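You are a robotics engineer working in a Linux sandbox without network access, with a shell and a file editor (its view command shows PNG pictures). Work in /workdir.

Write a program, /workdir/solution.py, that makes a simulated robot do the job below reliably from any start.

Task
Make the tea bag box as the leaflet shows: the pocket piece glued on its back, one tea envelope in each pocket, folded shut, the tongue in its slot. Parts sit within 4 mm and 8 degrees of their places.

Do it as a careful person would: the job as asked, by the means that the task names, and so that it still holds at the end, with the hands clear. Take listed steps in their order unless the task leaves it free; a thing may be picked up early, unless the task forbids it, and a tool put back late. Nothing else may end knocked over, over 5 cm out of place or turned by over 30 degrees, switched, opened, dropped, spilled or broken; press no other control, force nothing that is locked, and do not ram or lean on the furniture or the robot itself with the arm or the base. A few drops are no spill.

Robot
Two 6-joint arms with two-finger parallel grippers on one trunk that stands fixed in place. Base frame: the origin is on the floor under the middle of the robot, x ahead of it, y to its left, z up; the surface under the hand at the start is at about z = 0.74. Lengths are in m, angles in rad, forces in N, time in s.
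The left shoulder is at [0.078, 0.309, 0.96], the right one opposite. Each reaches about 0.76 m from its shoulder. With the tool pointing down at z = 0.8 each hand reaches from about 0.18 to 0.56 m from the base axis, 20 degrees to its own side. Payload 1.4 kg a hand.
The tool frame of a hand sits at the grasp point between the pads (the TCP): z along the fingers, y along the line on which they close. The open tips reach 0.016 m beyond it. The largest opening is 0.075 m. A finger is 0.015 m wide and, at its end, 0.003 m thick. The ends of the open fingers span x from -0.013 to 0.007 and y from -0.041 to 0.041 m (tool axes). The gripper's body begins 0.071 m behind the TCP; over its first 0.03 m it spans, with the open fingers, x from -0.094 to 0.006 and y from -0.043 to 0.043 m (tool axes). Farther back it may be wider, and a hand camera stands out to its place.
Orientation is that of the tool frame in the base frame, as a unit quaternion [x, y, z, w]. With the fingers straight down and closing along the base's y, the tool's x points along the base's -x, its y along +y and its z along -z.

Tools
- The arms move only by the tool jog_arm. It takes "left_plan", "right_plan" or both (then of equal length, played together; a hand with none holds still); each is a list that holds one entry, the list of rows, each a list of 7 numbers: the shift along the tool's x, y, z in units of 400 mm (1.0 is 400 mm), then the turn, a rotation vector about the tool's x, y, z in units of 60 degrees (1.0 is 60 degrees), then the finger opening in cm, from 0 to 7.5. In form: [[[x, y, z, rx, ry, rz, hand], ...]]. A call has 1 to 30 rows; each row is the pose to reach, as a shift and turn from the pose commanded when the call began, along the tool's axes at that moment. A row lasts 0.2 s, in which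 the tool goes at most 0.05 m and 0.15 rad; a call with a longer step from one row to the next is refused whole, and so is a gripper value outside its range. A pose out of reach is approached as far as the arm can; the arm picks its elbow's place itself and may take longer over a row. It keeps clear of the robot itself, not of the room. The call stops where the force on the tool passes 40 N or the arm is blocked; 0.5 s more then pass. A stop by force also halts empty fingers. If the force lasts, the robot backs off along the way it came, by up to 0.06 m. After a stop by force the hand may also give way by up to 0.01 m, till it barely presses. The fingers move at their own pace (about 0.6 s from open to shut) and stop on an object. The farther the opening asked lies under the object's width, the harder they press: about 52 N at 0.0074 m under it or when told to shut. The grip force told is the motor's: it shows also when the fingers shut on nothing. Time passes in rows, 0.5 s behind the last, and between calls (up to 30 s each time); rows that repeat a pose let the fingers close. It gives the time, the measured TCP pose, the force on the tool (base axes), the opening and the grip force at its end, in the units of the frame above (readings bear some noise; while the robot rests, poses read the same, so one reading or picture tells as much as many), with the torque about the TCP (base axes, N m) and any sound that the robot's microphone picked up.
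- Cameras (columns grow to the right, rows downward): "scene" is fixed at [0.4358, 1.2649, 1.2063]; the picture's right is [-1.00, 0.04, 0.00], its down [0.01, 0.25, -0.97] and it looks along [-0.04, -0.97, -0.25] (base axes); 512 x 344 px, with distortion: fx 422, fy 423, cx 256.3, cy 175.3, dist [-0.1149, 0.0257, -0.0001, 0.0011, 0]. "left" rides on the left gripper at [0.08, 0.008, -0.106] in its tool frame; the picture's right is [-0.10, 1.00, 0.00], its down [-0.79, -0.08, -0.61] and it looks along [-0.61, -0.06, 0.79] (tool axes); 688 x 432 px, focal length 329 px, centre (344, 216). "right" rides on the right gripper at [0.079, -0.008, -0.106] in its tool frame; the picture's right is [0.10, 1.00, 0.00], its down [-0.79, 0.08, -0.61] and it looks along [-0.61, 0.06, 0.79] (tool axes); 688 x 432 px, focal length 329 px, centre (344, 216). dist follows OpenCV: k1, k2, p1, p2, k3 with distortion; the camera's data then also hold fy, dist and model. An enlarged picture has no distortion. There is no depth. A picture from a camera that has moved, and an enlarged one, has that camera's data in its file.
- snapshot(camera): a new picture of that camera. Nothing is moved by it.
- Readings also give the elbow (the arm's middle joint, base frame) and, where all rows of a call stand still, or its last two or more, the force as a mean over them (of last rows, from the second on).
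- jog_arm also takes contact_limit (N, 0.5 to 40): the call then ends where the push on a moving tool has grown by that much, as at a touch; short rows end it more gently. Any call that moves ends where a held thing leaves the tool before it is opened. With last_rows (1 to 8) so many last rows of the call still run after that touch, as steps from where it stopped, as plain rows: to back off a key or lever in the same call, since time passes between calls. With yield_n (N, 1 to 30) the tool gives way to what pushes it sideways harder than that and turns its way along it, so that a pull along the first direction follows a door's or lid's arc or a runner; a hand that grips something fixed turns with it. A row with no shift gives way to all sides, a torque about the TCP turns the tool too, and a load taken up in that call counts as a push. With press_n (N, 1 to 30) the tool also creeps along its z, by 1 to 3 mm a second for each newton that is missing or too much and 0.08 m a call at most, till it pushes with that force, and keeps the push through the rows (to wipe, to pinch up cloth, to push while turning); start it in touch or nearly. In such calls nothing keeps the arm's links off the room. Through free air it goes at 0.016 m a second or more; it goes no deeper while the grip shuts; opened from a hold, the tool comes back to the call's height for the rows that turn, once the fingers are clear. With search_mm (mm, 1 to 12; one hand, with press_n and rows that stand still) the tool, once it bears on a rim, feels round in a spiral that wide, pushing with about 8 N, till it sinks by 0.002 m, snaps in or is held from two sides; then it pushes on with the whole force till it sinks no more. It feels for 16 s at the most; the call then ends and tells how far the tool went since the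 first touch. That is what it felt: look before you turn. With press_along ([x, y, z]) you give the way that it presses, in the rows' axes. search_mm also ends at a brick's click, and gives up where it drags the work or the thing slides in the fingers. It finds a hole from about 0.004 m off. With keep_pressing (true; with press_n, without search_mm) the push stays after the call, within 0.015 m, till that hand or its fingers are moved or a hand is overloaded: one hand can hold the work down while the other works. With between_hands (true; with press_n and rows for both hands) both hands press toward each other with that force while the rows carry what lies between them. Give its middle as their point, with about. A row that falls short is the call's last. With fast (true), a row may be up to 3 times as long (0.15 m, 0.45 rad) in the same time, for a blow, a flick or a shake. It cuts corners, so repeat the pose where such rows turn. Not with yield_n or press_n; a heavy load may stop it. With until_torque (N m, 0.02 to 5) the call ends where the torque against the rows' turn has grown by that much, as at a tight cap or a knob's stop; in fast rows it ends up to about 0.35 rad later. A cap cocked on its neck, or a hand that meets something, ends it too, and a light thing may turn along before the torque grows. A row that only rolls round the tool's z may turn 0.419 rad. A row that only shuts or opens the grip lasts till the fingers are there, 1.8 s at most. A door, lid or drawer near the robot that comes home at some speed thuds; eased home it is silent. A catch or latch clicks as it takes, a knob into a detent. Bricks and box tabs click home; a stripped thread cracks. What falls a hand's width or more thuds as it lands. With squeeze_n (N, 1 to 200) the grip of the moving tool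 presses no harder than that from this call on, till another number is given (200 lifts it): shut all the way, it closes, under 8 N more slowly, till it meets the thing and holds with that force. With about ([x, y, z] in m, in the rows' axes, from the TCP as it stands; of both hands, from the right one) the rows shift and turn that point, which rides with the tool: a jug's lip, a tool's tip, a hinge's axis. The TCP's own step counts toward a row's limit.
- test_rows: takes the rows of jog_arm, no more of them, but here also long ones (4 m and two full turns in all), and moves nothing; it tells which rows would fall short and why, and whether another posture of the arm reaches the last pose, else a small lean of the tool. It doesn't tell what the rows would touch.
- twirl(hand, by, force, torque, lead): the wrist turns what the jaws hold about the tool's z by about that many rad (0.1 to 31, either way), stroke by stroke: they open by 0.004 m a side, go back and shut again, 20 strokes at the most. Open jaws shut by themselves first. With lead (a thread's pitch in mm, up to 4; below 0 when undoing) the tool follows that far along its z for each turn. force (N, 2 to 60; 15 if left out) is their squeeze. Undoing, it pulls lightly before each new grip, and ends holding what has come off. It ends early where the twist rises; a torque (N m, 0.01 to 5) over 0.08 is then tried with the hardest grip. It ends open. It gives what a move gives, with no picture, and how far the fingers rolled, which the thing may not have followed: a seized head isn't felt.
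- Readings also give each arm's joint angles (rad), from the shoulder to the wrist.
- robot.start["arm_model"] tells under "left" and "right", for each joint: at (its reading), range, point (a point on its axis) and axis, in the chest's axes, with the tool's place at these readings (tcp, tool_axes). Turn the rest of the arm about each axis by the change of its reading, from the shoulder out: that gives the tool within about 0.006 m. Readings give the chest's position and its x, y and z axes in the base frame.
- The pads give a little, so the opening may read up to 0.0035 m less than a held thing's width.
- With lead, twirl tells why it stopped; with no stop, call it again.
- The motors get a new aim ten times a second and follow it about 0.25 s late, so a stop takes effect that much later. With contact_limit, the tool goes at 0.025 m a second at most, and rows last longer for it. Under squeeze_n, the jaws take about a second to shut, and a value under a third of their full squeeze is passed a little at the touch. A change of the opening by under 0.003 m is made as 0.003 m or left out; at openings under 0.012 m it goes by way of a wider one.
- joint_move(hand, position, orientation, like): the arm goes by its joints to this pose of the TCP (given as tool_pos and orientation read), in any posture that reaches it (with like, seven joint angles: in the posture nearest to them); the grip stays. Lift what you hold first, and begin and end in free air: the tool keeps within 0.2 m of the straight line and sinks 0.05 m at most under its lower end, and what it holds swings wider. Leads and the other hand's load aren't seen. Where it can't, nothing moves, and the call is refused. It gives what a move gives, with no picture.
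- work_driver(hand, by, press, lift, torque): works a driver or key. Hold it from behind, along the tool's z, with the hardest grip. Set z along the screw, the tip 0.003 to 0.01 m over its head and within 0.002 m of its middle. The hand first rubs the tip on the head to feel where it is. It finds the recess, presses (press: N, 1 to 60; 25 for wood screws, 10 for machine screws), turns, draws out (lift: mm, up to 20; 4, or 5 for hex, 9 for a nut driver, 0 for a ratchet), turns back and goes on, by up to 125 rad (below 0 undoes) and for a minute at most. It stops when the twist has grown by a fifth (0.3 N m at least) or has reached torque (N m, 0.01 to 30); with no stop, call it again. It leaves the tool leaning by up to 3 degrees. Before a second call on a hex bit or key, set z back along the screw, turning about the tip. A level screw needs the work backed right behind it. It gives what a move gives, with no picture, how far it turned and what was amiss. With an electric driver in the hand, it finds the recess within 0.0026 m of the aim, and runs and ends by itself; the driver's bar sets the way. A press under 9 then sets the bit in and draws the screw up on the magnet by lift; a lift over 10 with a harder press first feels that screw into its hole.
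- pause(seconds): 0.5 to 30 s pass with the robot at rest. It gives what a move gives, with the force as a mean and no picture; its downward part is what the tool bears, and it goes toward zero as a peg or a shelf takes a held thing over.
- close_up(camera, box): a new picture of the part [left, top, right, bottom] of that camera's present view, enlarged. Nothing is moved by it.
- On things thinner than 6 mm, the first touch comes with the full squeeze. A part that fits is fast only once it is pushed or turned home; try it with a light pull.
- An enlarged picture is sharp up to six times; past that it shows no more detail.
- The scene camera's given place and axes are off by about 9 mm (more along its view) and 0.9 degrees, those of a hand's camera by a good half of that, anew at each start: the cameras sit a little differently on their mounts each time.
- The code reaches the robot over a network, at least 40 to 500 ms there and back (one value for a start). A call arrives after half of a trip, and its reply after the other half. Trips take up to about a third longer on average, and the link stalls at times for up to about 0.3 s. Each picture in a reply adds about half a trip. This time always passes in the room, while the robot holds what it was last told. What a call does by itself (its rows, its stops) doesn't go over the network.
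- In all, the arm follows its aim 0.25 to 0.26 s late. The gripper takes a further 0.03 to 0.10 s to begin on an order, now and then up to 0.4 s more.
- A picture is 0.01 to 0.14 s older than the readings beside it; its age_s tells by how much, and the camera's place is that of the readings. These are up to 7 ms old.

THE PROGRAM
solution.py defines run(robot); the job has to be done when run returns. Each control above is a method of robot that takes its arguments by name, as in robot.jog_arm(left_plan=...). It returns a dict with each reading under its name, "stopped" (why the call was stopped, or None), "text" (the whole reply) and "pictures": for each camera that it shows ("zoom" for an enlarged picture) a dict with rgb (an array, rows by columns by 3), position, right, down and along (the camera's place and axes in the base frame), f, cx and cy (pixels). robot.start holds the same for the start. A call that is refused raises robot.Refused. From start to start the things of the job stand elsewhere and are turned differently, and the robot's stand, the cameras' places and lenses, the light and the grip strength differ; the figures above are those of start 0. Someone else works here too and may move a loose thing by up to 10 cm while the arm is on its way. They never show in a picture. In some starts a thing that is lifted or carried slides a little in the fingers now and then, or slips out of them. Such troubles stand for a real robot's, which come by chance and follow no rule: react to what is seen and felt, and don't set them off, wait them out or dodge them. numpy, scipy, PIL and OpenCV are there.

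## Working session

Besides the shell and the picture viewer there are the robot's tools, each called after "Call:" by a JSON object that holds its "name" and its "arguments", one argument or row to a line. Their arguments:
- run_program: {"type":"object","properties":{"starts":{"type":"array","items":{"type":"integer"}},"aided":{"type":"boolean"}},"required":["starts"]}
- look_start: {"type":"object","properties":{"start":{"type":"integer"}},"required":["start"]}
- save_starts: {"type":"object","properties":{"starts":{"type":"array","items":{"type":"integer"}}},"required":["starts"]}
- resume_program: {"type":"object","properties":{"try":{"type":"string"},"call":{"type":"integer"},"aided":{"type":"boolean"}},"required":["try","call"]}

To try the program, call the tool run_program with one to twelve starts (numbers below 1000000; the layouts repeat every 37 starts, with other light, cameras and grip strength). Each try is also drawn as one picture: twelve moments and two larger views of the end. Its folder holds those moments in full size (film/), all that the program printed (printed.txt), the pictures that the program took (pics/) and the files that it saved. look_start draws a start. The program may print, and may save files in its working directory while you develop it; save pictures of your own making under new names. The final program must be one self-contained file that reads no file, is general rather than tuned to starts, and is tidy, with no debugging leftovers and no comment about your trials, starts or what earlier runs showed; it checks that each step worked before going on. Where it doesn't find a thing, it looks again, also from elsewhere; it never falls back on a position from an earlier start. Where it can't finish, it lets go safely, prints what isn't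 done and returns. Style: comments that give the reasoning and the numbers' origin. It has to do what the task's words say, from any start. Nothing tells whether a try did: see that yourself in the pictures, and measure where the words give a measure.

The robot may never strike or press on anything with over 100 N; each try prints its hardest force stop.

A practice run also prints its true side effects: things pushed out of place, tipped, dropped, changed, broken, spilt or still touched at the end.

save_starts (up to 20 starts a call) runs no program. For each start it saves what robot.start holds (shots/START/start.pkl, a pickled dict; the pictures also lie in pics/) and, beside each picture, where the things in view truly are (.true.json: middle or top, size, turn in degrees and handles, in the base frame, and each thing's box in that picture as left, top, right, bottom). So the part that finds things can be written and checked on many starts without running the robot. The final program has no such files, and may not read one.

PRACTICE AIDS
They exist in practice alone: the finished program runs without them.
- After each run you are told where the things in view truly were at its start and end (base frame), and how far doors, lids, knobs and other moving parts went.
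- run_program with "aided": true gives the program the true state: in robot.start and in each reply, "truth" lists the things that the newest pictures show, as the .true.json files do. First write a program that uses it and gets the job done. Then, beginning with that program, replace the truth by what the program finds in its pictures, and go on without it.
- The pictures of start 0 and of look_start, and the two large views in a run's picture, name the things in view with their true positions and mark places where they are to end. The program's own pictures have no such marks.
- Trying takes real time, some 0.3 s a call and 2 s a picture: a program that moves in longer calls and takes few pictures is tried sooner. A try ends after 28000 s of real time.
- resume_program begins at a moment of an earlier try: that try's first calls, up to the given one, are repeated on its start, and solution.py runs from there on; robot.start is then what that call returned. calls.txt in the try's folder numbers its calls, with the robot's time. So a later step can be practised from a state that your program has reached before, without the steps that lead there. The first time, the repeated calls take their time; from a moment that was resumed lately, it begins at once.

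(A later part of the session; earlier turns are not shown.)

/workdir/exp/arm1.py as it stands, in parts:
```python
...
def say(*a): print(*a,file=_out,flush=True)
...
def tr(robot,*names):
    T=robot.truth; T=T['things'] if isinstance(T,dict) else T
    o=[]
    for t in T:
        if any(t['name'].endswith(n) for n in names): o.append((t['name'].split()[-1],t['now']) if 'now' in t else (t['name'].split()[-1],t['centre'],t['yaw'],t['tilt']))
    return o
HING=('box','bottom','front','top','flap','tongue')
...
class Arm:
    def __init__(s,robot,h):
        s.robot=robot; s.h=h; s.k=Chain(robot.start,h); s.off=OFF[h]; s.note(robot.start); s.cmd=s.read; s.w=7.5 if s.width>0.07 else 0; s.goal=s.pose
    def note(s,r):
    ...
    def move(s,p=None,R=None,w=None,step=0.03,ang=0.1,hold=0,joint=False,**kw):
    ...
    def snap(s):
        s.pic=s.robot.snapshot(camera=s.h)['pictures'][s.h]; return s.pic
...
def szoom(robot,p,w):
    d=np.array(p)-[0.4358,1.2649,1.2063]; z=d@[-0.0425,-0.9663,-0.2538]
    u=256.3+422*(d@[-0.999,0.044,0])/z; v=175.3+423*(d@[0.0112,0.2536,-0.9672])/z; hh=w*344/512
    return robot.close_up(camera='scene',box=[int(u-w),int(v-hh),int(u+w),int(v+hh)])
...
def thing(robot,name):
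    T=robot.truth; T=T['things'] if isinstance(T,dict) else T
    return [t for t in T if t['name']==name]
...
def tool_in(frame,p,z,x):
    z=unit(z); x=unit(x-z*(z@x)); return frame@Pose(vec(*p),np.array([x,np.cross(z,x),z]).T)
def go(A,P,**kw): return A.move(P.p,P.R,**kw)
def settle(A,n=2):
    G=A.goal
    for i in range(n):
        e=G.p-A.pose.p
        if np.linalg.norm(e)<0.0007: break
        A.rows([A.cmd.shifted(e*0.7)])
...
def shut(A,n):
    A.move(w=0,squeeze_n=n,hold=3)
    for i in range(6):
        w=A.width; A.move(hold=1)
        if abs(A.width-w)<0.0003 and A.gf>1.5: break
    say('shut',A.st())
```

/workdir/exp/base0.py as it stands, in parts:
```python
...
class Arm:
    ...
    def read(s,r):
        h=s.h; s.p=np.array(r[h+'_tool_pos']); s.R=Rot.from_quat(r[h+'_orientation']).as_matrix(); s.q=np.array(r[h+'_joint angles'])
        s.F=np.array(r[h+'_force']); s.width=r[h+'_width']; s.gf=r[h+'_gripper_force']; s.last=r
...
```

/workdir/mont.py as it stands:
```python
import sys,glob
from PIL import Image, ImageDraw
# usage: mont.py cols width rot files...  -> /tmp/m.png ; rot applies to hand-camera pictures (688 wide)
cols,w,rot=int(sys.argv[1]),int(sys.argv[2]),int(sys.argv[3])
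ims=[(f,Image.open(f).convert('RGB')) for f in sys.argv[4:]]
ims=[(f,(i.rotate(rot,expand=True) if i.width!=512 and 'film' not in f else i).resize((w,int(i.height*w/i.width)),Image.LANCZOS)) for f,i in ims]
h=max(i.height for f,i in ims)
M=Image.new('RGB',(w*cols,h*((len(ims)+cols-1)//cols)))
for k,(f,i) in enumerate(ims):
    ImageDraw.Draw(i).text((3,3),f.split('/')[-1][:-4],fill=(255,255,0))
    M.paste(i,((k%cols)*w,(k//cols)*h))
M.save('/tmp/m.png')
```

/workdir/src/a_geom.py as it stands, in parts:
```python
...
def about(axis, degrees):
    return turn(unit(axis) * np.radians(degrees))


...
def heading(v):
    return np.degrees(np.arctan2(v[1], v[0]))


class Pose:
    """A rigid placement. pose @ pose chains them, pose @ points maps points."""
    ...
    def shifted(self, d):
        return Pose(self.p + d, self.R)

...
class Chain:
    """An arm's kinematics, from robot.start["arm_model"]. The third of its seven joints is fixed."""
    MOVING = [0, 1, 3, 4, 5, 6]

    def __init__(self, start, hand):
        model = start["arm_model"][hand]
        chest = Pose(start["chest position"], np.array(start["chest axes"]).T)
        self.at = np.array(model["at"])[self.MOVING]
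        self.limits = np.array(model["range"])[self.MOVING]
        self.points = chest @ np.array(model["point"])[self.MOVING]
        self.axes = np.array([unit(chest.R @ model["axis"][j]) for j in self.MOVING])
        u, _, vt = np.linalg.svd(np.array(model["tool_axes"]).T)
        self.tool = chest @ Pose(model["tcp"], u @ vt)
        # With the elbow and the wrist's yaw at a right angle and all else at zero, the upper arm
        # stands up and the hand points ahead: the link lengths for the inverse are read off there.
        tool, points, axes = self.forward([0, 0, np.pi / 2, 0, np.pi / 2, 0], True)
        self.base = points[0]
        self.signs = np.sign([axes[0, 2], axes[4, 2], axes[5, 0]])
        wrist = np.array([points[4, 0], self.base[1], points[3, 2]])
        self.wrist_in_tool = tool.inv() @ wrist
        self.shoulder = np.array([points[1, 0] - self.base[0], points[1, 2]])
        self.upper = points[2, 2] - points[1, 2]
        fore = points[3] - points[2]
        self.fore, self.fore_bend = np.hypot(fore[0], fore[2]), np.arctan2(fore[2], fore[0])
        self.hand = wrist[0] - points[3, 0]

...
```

View /tmp/m.png

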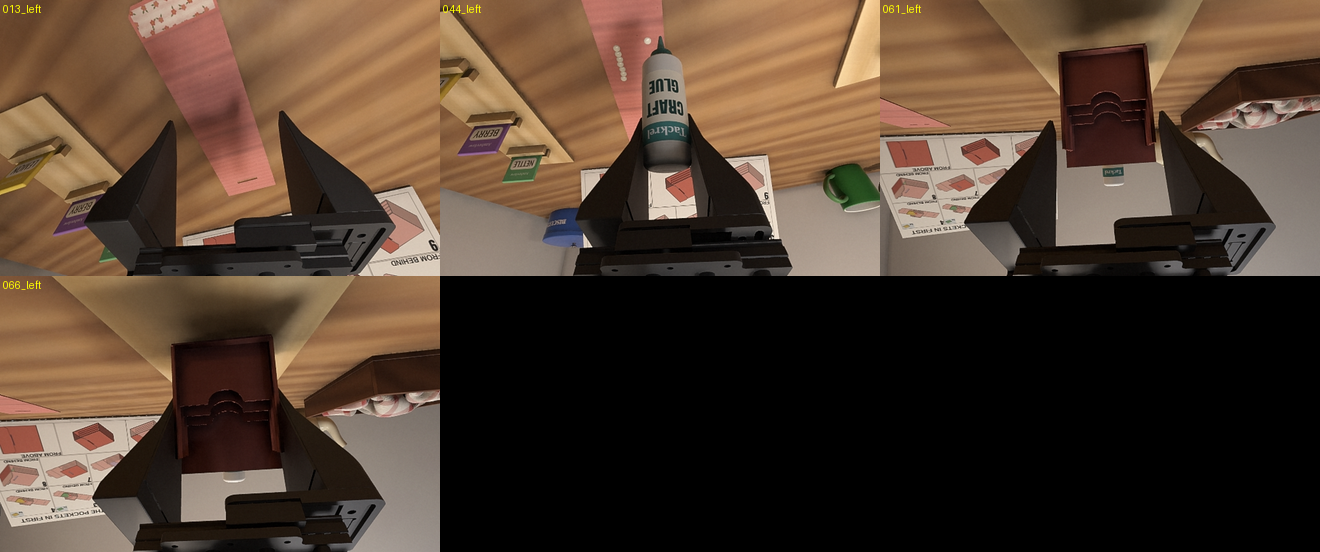

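```bash
cd /workdir
python3 - <<'EOF'
import pickle
st=pickle.load(open('/workdir/shots/0/start.pkl','rb'))
s=open('/workdir/exp/arm1.py').read()
s=s.replace("s.k=Chain(robot.start,h)","s.k=Chain(MODEL,h)")
s+="MODEL="+repr({k:st[k] for k in ('arm_model','chest position','chest axes')})+"\n"
open('/workdir/exp/arm1.py','w').write(s)
EOF
tail -4 runs/012_start0/calls.txt
cat > exp/e4.py <<'EOF'
def main(robot):
    L,R=Arm(robot,'left'),Arm(robot,'right'); L.w=0
    grip=lambda F,d=0: tool_in(F,(-d,0,31+d),X-Z,X+Z)
    T=Pose([0.36,0.17,0.74],about(Z,70))
    go(L,grip(T.shifted([0,0,0.1])),joint=True); say(L.st())
    go(L,grip(T.shifted([0,0,0.01])),step=0.015); L.snap(); say(tr(robot,'piece'))
    go(L,grip(T.shifted([0,0,-0.003])),step=0.004); say(L.st()); L.move(w=7.5,hold=1); go(L,grip(T,40),step=0.01); L.snap(); say(tr(robot,'piece'))
    t=thing(robot,'pleated pocket piece')[0]; T=Pose(t['centre'][:2]+[0.74],about(Z,t['yaw']-90)); say(T)
    if T.R[1,0]<0: T=Pose(T.p,T.R@about(Z,180))
    top=lambda F,d=0: tool_in(F,(10,0,26+d),-Z,-X)
    go(L,top(T,60),joint=True); go(L,top(T,32),step=0.01); settle(L); L.snap(); go(L,top(T),step=0.006); shut(L,8)
    go(L,top(T,50)); B=Pose([0.416,0.021,0.7412],about(Z,-21))
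    go(L,top(B,50),joint=True); go(L,top(B,10),step=0.01); settle(L); L.snap(); say(tr(robot,'piece','box'),L.st())
    go(L,top(B,-7),step=0.003); say(L.st()); robot.pause(seconds=5); szoom(robot,B.p,70); say(tr(robot,'piece',*HING))
    go(L,top(B,50),step=0.005); say(L.st()); szoom(robot,B.p,100); say(tr(robot,'piece',*HING))
    robot.pause(seconds=3); szoom(robot,B.p,100); say(tr(robot,'piece',*HING))
EOF
cat src/a_geom.py exp/arm1.py exp/e4.py > solution.py
```

```text
51 71.9 s jog_arm
52 73.0 s jog_arm
53 73.2 s snapshot
54 75.4 s jog_arm
```

Call:
{"name": "resume_program", "arguments": {
  "try": "012_start0",
  "call": 54,
  "aided": true
}}

```text
start 0: the program ran to its end; ended at 129 s after 27 calls; force stops 0; side effects: none; picture: runs/013_start0/film.png
truly, at the start (base frame, m): tea bag box middle [0.435, 0.03, 0.741], turned 63.0 degrees; pleated pocket piece middle [0.379, 0.334, 0.792], turned -93.0 degrees; tea envelope middle [0.486, -0.25, 0.782], turned -110.0 degrees; tea envelope middle [0.318, -0.187, 0.782], turned -110.0 degrees; tea envelope middle [0.402, -0.218, 0.782], turned -110.0 degrees; sachet board middle [0.402, -0.218, 0.753], turned -110.0 degrees; tea bag box bottom middle [0.493, 0.001, 0.741], turned to 0.0 degrees (shut 90.0, open 0.0); tea bag box top middle [0.376, 0.06, 0.741], turned to 0.0 degrees (shut 90.0, open 0.0); craft glue middle [0.521, 0.326, 0.814], turned -93.0 degrees; glue board middle [0.436, 0.331, 0.765], turned -93.0 degrees; tea bag box front middle [0.549, -0.028, 0.741], turned to 0.0 degrees (shut 90.0, open 0.0); tea bag box flap middle [0.345, 0.075, 0.741], turned to 0.0 degrees (shut 90.0, open 0.0); tea bag box tongue middle [0.327, 0.084, 0.741], turned to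 0.0 degrees (shut 90.0, open 0.0); tea towel middle [0.576, 0.567, 0.761], its own corners [[0.457, 0.638, 0.747], [0.457, 0.482, 0.759], [0.693, 0.496, 0.747], [0.693, 0.637, 0.747]], 32% lying open; linen tray middle [0.575, 0.565, 0.76], turned -90.0 degrees; leaflet middle [0.764, -0.067, 0.873], turned -110.0 degrees
truly, at the end (base frame, m): tea bag box middle [0.416, 0.021, 0.741], turned 69.0 degrees; pleated pocket piece middle [0.364, 0.166, 0.758], turned 161.0 degrees; tea envelope middle [0.486, -0.25, 0.782], turned -110.0 degrees; tea envelope middle [0.318, -0.187, 0.782], turned -110.0 degrees; tea envelope middle [0.402, -0.218, 0.782], turned -110.0 degrees; tea bag box bottom middle [0.477, -0.001, 0.741], turned to 0.1 degrees (shut 90.0, open 0.0); tea bag box top middle [0.355, 0.045, 0.741], turned to 0.1 degrees (shut 90.0, open 0.0); tea bag box flap middle [0.322, 0.057, 0.741], turned to -0.0 degrees (shut 90.0, open 0.0); tea bag box front middle [0.537, -0.024, 0.741], turned to 0.1 degrees (shut 90.0, open 0.0); tea bag box tongue middle [0.304, 0.064, 0.741], turned to -0.0 degrees (shut 90.0, open 0.0); sachet board middle [0.402, -0.218, 0.753], turned -110.0 degrees; glue board middle [0.436, 0.331, 0.765], turned -93.0 degrees; craft glue middle [0.52, 0.326, 0.814], turned -93.0 degrees; leaflet middle [0.764, -0.067, 0.873], turned -110.0 degrees
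truly, parts that move: tea bag box bottom turns from 90 (shut) to 0 (open) degrees: 0 at the start, 0 to 0.1 on the way, 0.1 at the end; tea bag box top turns from 90 (shut) to 0 (open) degrees: 0 at the start, 0 to 0.1 on the way, 0.1 at the end; tea bag box front turns from 90 (shut) to 0 (open) degrees: 0 at the start, 0 to 0.1 on the way, 0.1 at the end; tea bag box flap turns from 90 (shut) to 0 (open) degrees: 0 at the start, 0 to 0 on the way, -0 at the end; tea bag box tongue turns from 90 (shut) to 0 (open) degrees: 0 at the start, 0 to 0 on the way, -0 at the end
```

```bash
cd /workdir; D=$(ls -d runs/*|tail -1); cat $D/out.txt; python3 mont.py 3 440 0 $(ls $D/pics/*.png | tail -7)
```

```text
#1 t=79.9 left p=[359.5 169.4 871.2] err=[-0.5 -0.5  0.3] [-0.4 -0.1  0.4] F=[-1.6  2.6  0.4] w=0.0677 gf=8.3
[('piece', [0.365, 0.167, 0.776], 160.0, 1)]
#4 t=83.8 left p=[359.1 169.8 768.7] err=[-0.9 -0.2  0.7] [-0.2  0.   0.4] F=[-0.9  0.2 -0.1] w=0.0677 gf=7.6
[('piece', [0.365, 0.168, 0.758], 160.0, 0)]
([365. 168. 740.] mm, [ 0.  0. 70.] deg)
shut #15 t=105.5 left p=[358.9 178.1 779.7] err=[-9.5  0.8 13.4] [-0.6  2.7 -0.5] F=[ 2.4  6.3 35.2] w=0.0659 gf=10.4
[('box', [0.416, 0.021, 0.741], 69.0, 0), ('piece', [0.364, 0.166, 0.758], 161.0, 0)] #20 t=113.3 left p=[425.2  17.6 777.6] err=[-0.1  0.1  2.5] [0.2 0.  0.3] F=[-1.7  1.6  0.2] w=0.0 gf=40.2
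#21 t=115.2 left p=[425.7  17.5 763.1] err=[0.4 0.1 2.9] [ 0.  -0.1  0.3] F=[ 0.5 -0.8  0.6] w=0.0 gf=40.0
[('box', [0.416, 0.021, 0.741], 69.0, 0), ('piece', [0.364, 0.166, 0.758], 161.0, 0), ('bottom', 0.1), ('top', 0.1), ('flap', -0.0), ('front', 0.1), ('tongue', -0.0)]
#24 t=124.3 left p=[425.6  17.6 816.4] err=[ 0.3  0.2 -0.8] [0.1 0.  0.1] F=[-1.2  0.7 -1.2] w=0.0 gf=39.8
[('box', [0.416, 0.021, 0.741], 69.0, 0), ('piece', [0.364, 0.166, 0.758], 161.0, 0), ('bottom', 0.1), ('top', 0.1), ('flap', -0.0), ('front', 0.1), ('tongue', -0.0)]
[('box', [0.416, 0.021, 0.741], 69.0, 0), ('piece', [0.364, 0.166, 0.758], 161.0, 0), ('bottom', 0.1), ('top', 0.1), ('flap', -0.0), ('front', 0.1), ('tongue', -0.0)]
```

View /tmp/m.png

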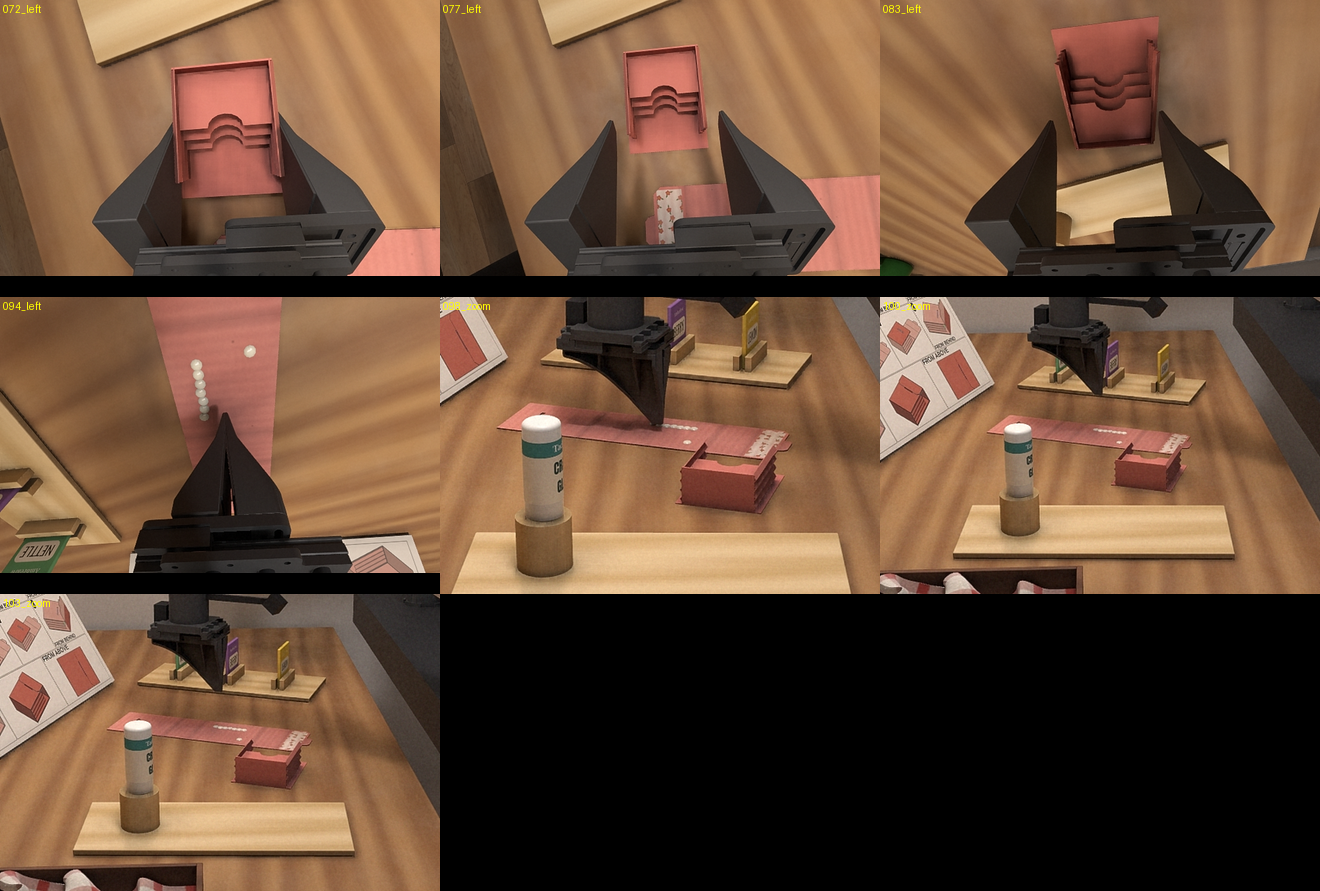

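```bash
cd /workdir; ls; ls src exp runs
```

```text
exp
kin.py
mont.py
pics
runs
shots
solution.py
src
start0
t1.py
t2.py
t3.py
t4.py
t5.py
t6.py
t7.py
t8.py
t9.py
vis0.py
exp:
arm1.py
base0.py
e1.py
e2.py
e3.py
e4.py

runs:
002_start0
003_start0
004_start0
005_start0
007_start0
008_start0
009_start0
010_start0
011_start0
012_start0
013_start0

src:
a_geom.py
```

```bash
cd /workdir; cat src/a_geom.py; cat exp/arm1.py
```

```text
import time

import cv2
import numpy as np
from scipy.ndimage import gaussian_filter1d, map_coordinates
from scipy.optimize import least_squares
from scipy.spatial.transform import Rotation

MM = 0.001
X, Y, Z = np.eye(3)


def vec(*mm):
    """A vector in metres from millimetres."""
    return np.array(mm, float) * MM


def unit(v):
    return np.asarray(v, float) / np.linalg.norm(v)


def turn(v):
    """The rotation matrix of a rotation vector (Rodrigues)."""
    return cv2.Rodrigues(np.asarray(v, float))[0]


def about(axis, degrees):
    return turn(unit(axis) * np.radians(degrees))


def rotvec(R):
    return Rotation.from_matrix(R).as_rotvec()


def wrap(degrees):
    return (degrees + 180.0) % 360.0 - 180.0


def heading(v):
    return np.degrees(np.arctan2(v[1], v[0]))


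class Pose:
    """A rigid placement. pose @ pose chains them, pose @ points maps points."""

    def __init__(self, p=(0, 0, 0), R=None):
        self.p = np.array(p, float)
        self.R = np.eye(3) if R is None else np.array(R, float)

    def __matmul__(self, other):
        if isinstance(other, Pose):
            return Pose(self.R @ other.p + self.p, self.R @ other.R)
        return np.asarray(other) @ self.R.T + self.p

    def inv(self):
        return Pose(-self.R.T @ self.p, self.R.T)

    def shifted(self, d):
        return Pose(self.p + d, self.R)

    def nudged(self, x):
        """Shifted by x[:3] and turned by x[3:] about its own origin, both in the outer axes."""
        return Pose(self.p + x[:3], turn(x[3:6]) @ self.R)

    def minus(self, other):
        return np.r_[self.p - other.p, rotvec(self.R @ other.R.T)]

    @property
    def yaw(self):
        return heading(self.R[:, 0])

    def __repr__(self):
        return f"({np.round(self.p / MM, 1)} mm, {np.round(np.degrees(rotvec(self.R)), 1)} deg)"


def pointing(yaw, pitch=0.0, roll=0.0):
    """Tool axes: fingers down and the camera behind them for one who faces along yaw; pitch
    swings the fingertips forward, roll swings them to the left."""
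    return about(Z, yaw) @ about(Y, -pitch) @ about(X, roll) @ np.diag([-1.0, 1.0, -1.0])


class Chain:
    """An arm's kinematics, from robot.start["arm_model"]. The third of its seven joints is fixed."""
    MOVING = [0, 1, 3, 4, 5, 6]

    def __init__(self, start, hand):
        model = start["arm_model"][hand]
        chest = Pose(start["chest position"], np.array(start["chest axes"]).T)
        self.at = np.array(model["at"])[self.MOVING]
        self.limits = np.array(model["range"])[self.MOVING]
        self.points = chest @ np.array(model["point"])[self.MOVING]
        self.axes = np.array([unit(chest.R @ model["axis"][j]) for j in self.MOVING])
        u, _, vt = np.linalg.svd(np.array(model["tool_axes"]).T)
        self.tool = chest @ Pose(model["tcp"], u @ vt)
        # With the elbow and the wrist's yaw at a right angle and all else at zero, the upper arm
        # stands up and the hand points ahead: the link lengths for the inverse are read off there.
        tool, points, axes = self.forward([0, 0, np.pi / 2, 0, np.pi / 2, 0], True)
        self.base = points[0]
        self.signs = np.sign([axes[0, 2], axes[4, 2], axes[5, 0]])
        wrist = np.array([points[4, 0], self.base[1], points[3, 2]])
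        self.wrist_in_tool = tool.inv() @ wrist
        self.shoulder = np.array([points[1, 0] - self.base[0], points[1, 2]])
        self.upper = points[2, 2] - points[1, 2]
        fore = points[3] - points[2]
        self.fore, self.fore_bend = np.hypot(fore[0], fore[2]), np.arctan2(fore[2], fore[0])
        self.hand = wrist[0] - points[3, 0]

    def forward(self, q, with_joints=False):
        link, points, axes = Pose(), [], []
        for point, axis, angle in zip(self.points, self.axes, np.asarray(q) - self.at):
            points.append(link @ point)
            axes.append(link.R @ axis)
            R = turn(axis * angle)
            link = link @ Pose(point - R @ point, R)
        tool = link @ self.tool
        return (tool, np.array(points), np.array(axes)) if with_joints else tool

    def inverse(self, pose):
        """Joint angles (elbow up) and the least room that is left to a joint's limit or to the
        stretched arm, in rad; below zero the pose is out of reach."""
        wrist = pose @ self.wrist_in_tool - self.base
        swing = np.arctan2(wrist[1], wrist[0])
        R = turn(Z * -swing) @ pose.R
        dip, yaw = np.arctan2(-R[2, 2], R[0, 2]), np.arcsin(np.clip(R[1, 2], -1, 1))
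        rest = (turn(Y * dip) @ turn(Z * yaw)).T @ R
        roll = np.arctan2(rest[2, 1], rest[1, 1])
        ahead = np.hypot(wrist[0], wrist[1]) - self.hand * np.cos(dip) - self.shoulder[0]
        up = wrist[2] + self.base[2] + self.hand * np.sin(dip) - self.shoulder[1]
        cos = (ahead ** 2 + up ** 2 - self.upper ** 2 - self.fore ** 2) / (2 * self.upper * self.fore)
        bend = np.arccos(np.clip(cos, -1, 1))
        lean = np.arctan2(ahead, up) - np.arctan2(self.fore * np.sin(bend), self.upper + self.fore * np.cos(bend))
        elbow = bend + self.fore_bend
        q = np.array([swing * self.signs[0], lean, elbow, dip + np.pi / 2 - lean - elbow,
                      np.pi / 2 + yaw * self.signs[1], roll * self.signs[2]])
        stretch = bend - 0.25 if cos < 1 else -0.25 - (cos - 1) * 3
        return q, min(np.min(q - self.limits[:, 0]), np.min(self.limits[:, 1] - q), stretch)

import pickle
np.set_printoptions(precision=4,suppress=True,linewidth=170)
_out=open('out.txt','w')
def say(*a): print(*a,file=_out,flush=True)
class Log:
    def __init__(s,robot):
        s.r=robot; s.start=robot.start; s.Refused=robot.Refused; s.log=[]; s.n=0; s.truth=robot.start.get('truth')
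    def __getattr__(s,name):
        def f(**kw):
            s.n+=1
            r=getattr(s.r,name)(**kw)
            rr={k:v for k,v in r.items() if k!='pictures'}
            rr['pictures']={k:{a:b for a,b in v.items() if a!='rgb'} for k,v in r.get('pictures',{}).items()}
            if r.get('truth'): s.truth=r['truth']
            ex=[l for l in r['text'].split('\n') if not l.startswith(('time','left','right','chest','taken')) and 'times; it has' not in l]
            if ex: say('  [%d]'%s.n,ex)
            s.log.append((s.n,name,kw,rr)); return r
        return f
    def save(s):
        pickle.dump({'start':{k:v for k,v in s.start.items() if k!='pictures'},'log':s.log},open('log.pkl','wb'))
def tr(robot,*names):
    T=robot.truth; T=T['things'] if isinstance(T,dict) else T
    o=[]
    for t in T:
        if any(t['name'].endswith(n) for n in names): o.append((t['name'].split()[-1],t['now']) if 'now' in t else (t['name'].split()[-1],t['centre'],t['yaw'],t['tilt']))
    return o
HING=('box','bottom','front','top','flap','tongue')
OFF={'left':np.radians([-0.089,0.621,0.174,0.237,-0.347,-2.893]),'right':np.radians([-1.137,1.245,-0.356,0.088,-1.988,1.703])}
class Arm:
    def __init__(s,robot,h):
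        s.robot=robot; s.h=h; s.k=Chain(MODEL,h); s.off=OFF[h]; s.note(robot.start); s.cmd=s.read; s.w=7.5 if s.width>0.07 else 0; s.goal=s.pose
    def note(s,r):
        h=s.h; s.read=Pose(r[h+'_tool_pos'],Rotation.from_quat(r[h+'_orientation']).as_matrix())
        s.F=np.array(r[h+'_force']); s.width=r[h+'_width']; s.gf=r[h+'_gripper_force']; s.last=r
        s.pose=s.k.forward(s.k.inverse(s.read)[0]+s.off)
    def as_read(s,P): return s.k.forward(s.k.inverse(P)[0]-s.off)
    def rows(s,pts,**kw):
        while pts:
            ch,pts=pts[:30],pts[30:]; I=s.cmd.inv()
            rows=[list(map(float,np.r_[(I@a).p/0.4,rotvec((I@a).R)/np.radians(60),s.w])) for a in ch]
            r=s.robot.jog_arm(**{s.h+'_plan':[rows]},**kw); s.note(r); s.cmd=ch[-1]
            if r['stopped']: say('STOP',r['stopped']); s.cmd=s.read; s.goal=s.pose; break
        return r
    def move(s,p=None,R=None,w=None,step=0.03,ang=0.1,hold=0,joint=False,**kw):
        s.goal=G=Pose(s.goal.p if p is None else p,s.goal.R if R is None else R)
        if s.k.inverse(G)[1]<0: raise Exception(str(('UNREACH',s.h,G,s.k.inverse(G))))
        if w is not None: s.w=w
        T=s.as_read(G)
        if joint:
            q0,q1=s.k.inverse(s.cmd)[0],s.k.inverse(T)[0]
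            for n in range(1,200):
                pts=[s.cmd]+[s.k.forward(q0+(q1-q0)*(i+1)/n) for i in range(n)]
                D=np.array([b.minus(a) for a,b in zip(pts,pts[1:])])
                if np.linalg.norm(D[:,:3],axis=1).max()<0.045 and np.linalg.norm(D[:,3:],axis=1).max()<0.14: break
            pts=pts[1:]
        else:
            d=T.minus(s.cmd); n=max(1,int(np.ceil(max(np.linalg.norm(d[:3])/step,np.linalg.norm(d[3:])/ang))))
            pts=[s.cmd.nudged(d*(i+1)/n) for i in range(n)]
        return s.rows(pts+[T]*hold,**kw)
    def path(s,poses,**kw):
        s.goal=poses[-1]
        for G in poses:
            if s.k.inverse(G)[1]<0: say('UNREACH',s.h,G,s.k.inverse(G)); break
        return s.rows([s.as_read(P) for P in poses],**kw)
    def st(s): 
        e=s.read.minus(s.cmd)
        return f"#{s.robot.n} t={s.last['time']} {s.h} p={(s.pose.p*1000).round(1)} err={(e[:3]*1000).round(1)} {np.degrees(e[3:]).round(1)} F={s.F} w={s.width} gf={s.gf}"
    def snap(s):
        s.pic=s.robot.snapshot(camera=s.h)['pictures'][s.h]; return s.pic
    def zoom(s,p,w):
        I=s.robot.start['pictures'][s.h]['rgb'].shape if 'pictures' in s.robot.start and s.h in s.robot.start['pictures'] else (432,688)
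        sg=1 if s.h=='left' else -1
        c=s.pose@Pose([0.08,0.008*sg,-0.106],np.array([[-0.1*sg,1,0],[-0.79,-0.08*sg,-0.61],[-0.61,-0.06*sg,0.79]]).T)
        d=c.inv()@np.array(p); u,v=344+329.4*d[0]/d[2],216+329.4*d[1]/d[2]; hh=w*432/688
        u=np.clip(u,w,688-w); v=np.clip(v,hh,432-hh)
        return s.robot.close_up(camera=s.h,box=[int(u-w),int(v-hh),int(u+w),int(v+hh)])
def szoom(robot,p,w):
    d=np.array(p)-[0.4358,1.2649,1.2063]; z=d@[-0.0425,-0.9663,-0.2538]
    u=256.3+422*(d@[-0.999,0.044,0])/z; v=175.3+423*(d@[0.0112,0.2536,-0.9672])/z; hh=w*344/512
    return robot.close_up(camera='scene',box=[int(u-w),int(v-hh),int(u+w),int(v+hh)])
def run(robot):
    robot=Log(robot)
    try: main(robot)
    finally: robot.save()
BO=Pose([0.435,0.03,0.741],about(Z,-27))
def thing(robot,name):
    T=robot.truth; T=T['things'] if isinstance(T,dict) else T
    return [t for t in T if t['name']==name]
def boxpose(robot):
    t=thing(robot,'tea bag box')[0]; return Pose([t['centre'][0],t['centre'][1],0.7412],about(Z,t['yaw']-90))
def tool_in(frame,p,z,x):
    z=unit(z); x=unit(x-z*(z@x)); return frame@Pose(vec(*p),np.array([x,np.cross(z,x),z]).T)
def go(A,P,**kw): return A.move(P.p,P.R,**kw)
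def settle(A,n=2):
    G=A.goal
    for i in range(n):
        e=G.p-A.pose.p
        if np.linalg.norm(e)<0.0007: break
        A.rows([A.cmd.shifted(e*0.7)])
def look(robot): robot.snapshot(camera='scene')
def shut(A,n):
    A.move(w=0,squeeze_n=n,hold=3)
    for i in range(6):
        w=A.width; A.move(hold=1)
        if abs(A.width-w)<0.0003 and A.gf>1.5: break
    say('shut',A.st())
MODEL={'arm_model': {'left': {'at': [-0.48642, 0.08168, 0.0, 1.6804, 1.37619, 1.58022, -0.48119], 'range': [[-2.58309, 3.01942], [-1.53589, 2.05949], [0.0, 0.0], [0.03491, 3.05433], [-1.53589, 1.53589], [0.03491, 3.10669], [-2.05949, 2.05949]], 'point': [[0.06, 0.3, -0.0409], [0.0777, 0.3093, 0.0], [0.0777, 0.3093, 0.0], [0.0967, 0.3194, 0.2631], [0.3194, 0.4372, 0.2755], [0.3546, 0.4558, 0.2016], [0.3196, 0.4376, 0.1662]], 'axis': [[0.0, 0.0, -1.0], [-0.4674, 0.884, 0.0], [0.0, 0.0, 0.0], [-0.4674, 0.884, 0.0], [-0.4674, 0.884, 0.0], [0.884, 0.4674, 0.0033], [0.0014, -0.0098, 1.0]], 'slides': [False, False, False, False, False, False, False], 'tcp': [0.2754, 0.4387, 0.0352], 'tool_axes': [[-1.0, -0.0051, 0.0014], [-0.0051, 0.9999, 0.0098], [-0.0014, 0.0098, -1.0]]}, 'right': {'at': [0.35256, 0.33894, 0.0, 1.5324, 1.26606, 1.56382, 0.34872], 'range': [[-2.58309, 3.01942], [-1.53589, 2.05949], [0.0, 0.0], [0.03491, 3.05433], [-1.53589, 1.53589], [0.03491, 3.10669], [-2.05949, 2.05949]], 'point': [[0.06, -0.3, -0.0409], [0.0788, -0.2931, 0.0], [0.0788, -0.2931, 0.0], [0.1611, -0.2628, 0.249], [0.3974, -0.1758, 0.2338], [0.4348, -0.1621, 0.16], [0.3978, -0.1755, 0.1245]], 'axis': [[0.0, 0.0, 1.0], [-0.3453, 0.9385, 0.0], [0.0, 0.0, 0.0], [-0.3453, 0.9385, 0.0], [-0.3453, 0.9385, 0.0], [-0.9385, -0.3453, -0.0043], [0.0016, 0.0081, -1.0]], 'slides': [False, False, False, False, False, False,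 False], 'tcp': [0.354, -0.1746, -0.0066], 'tool_axes': [[-1.0, -0.0038, -0.0016], [-0.0038, 1.0, 0.0081], [0.0016, 0.0081, -1.0]]}}, 'chest position': [-0.0001, -0.0002, 0.9599], 'chest axes': [[1.0, 0.0, 0.0], [0.0, 1.0, 0.0], [0.0, 0.0, 1.0]]}
```

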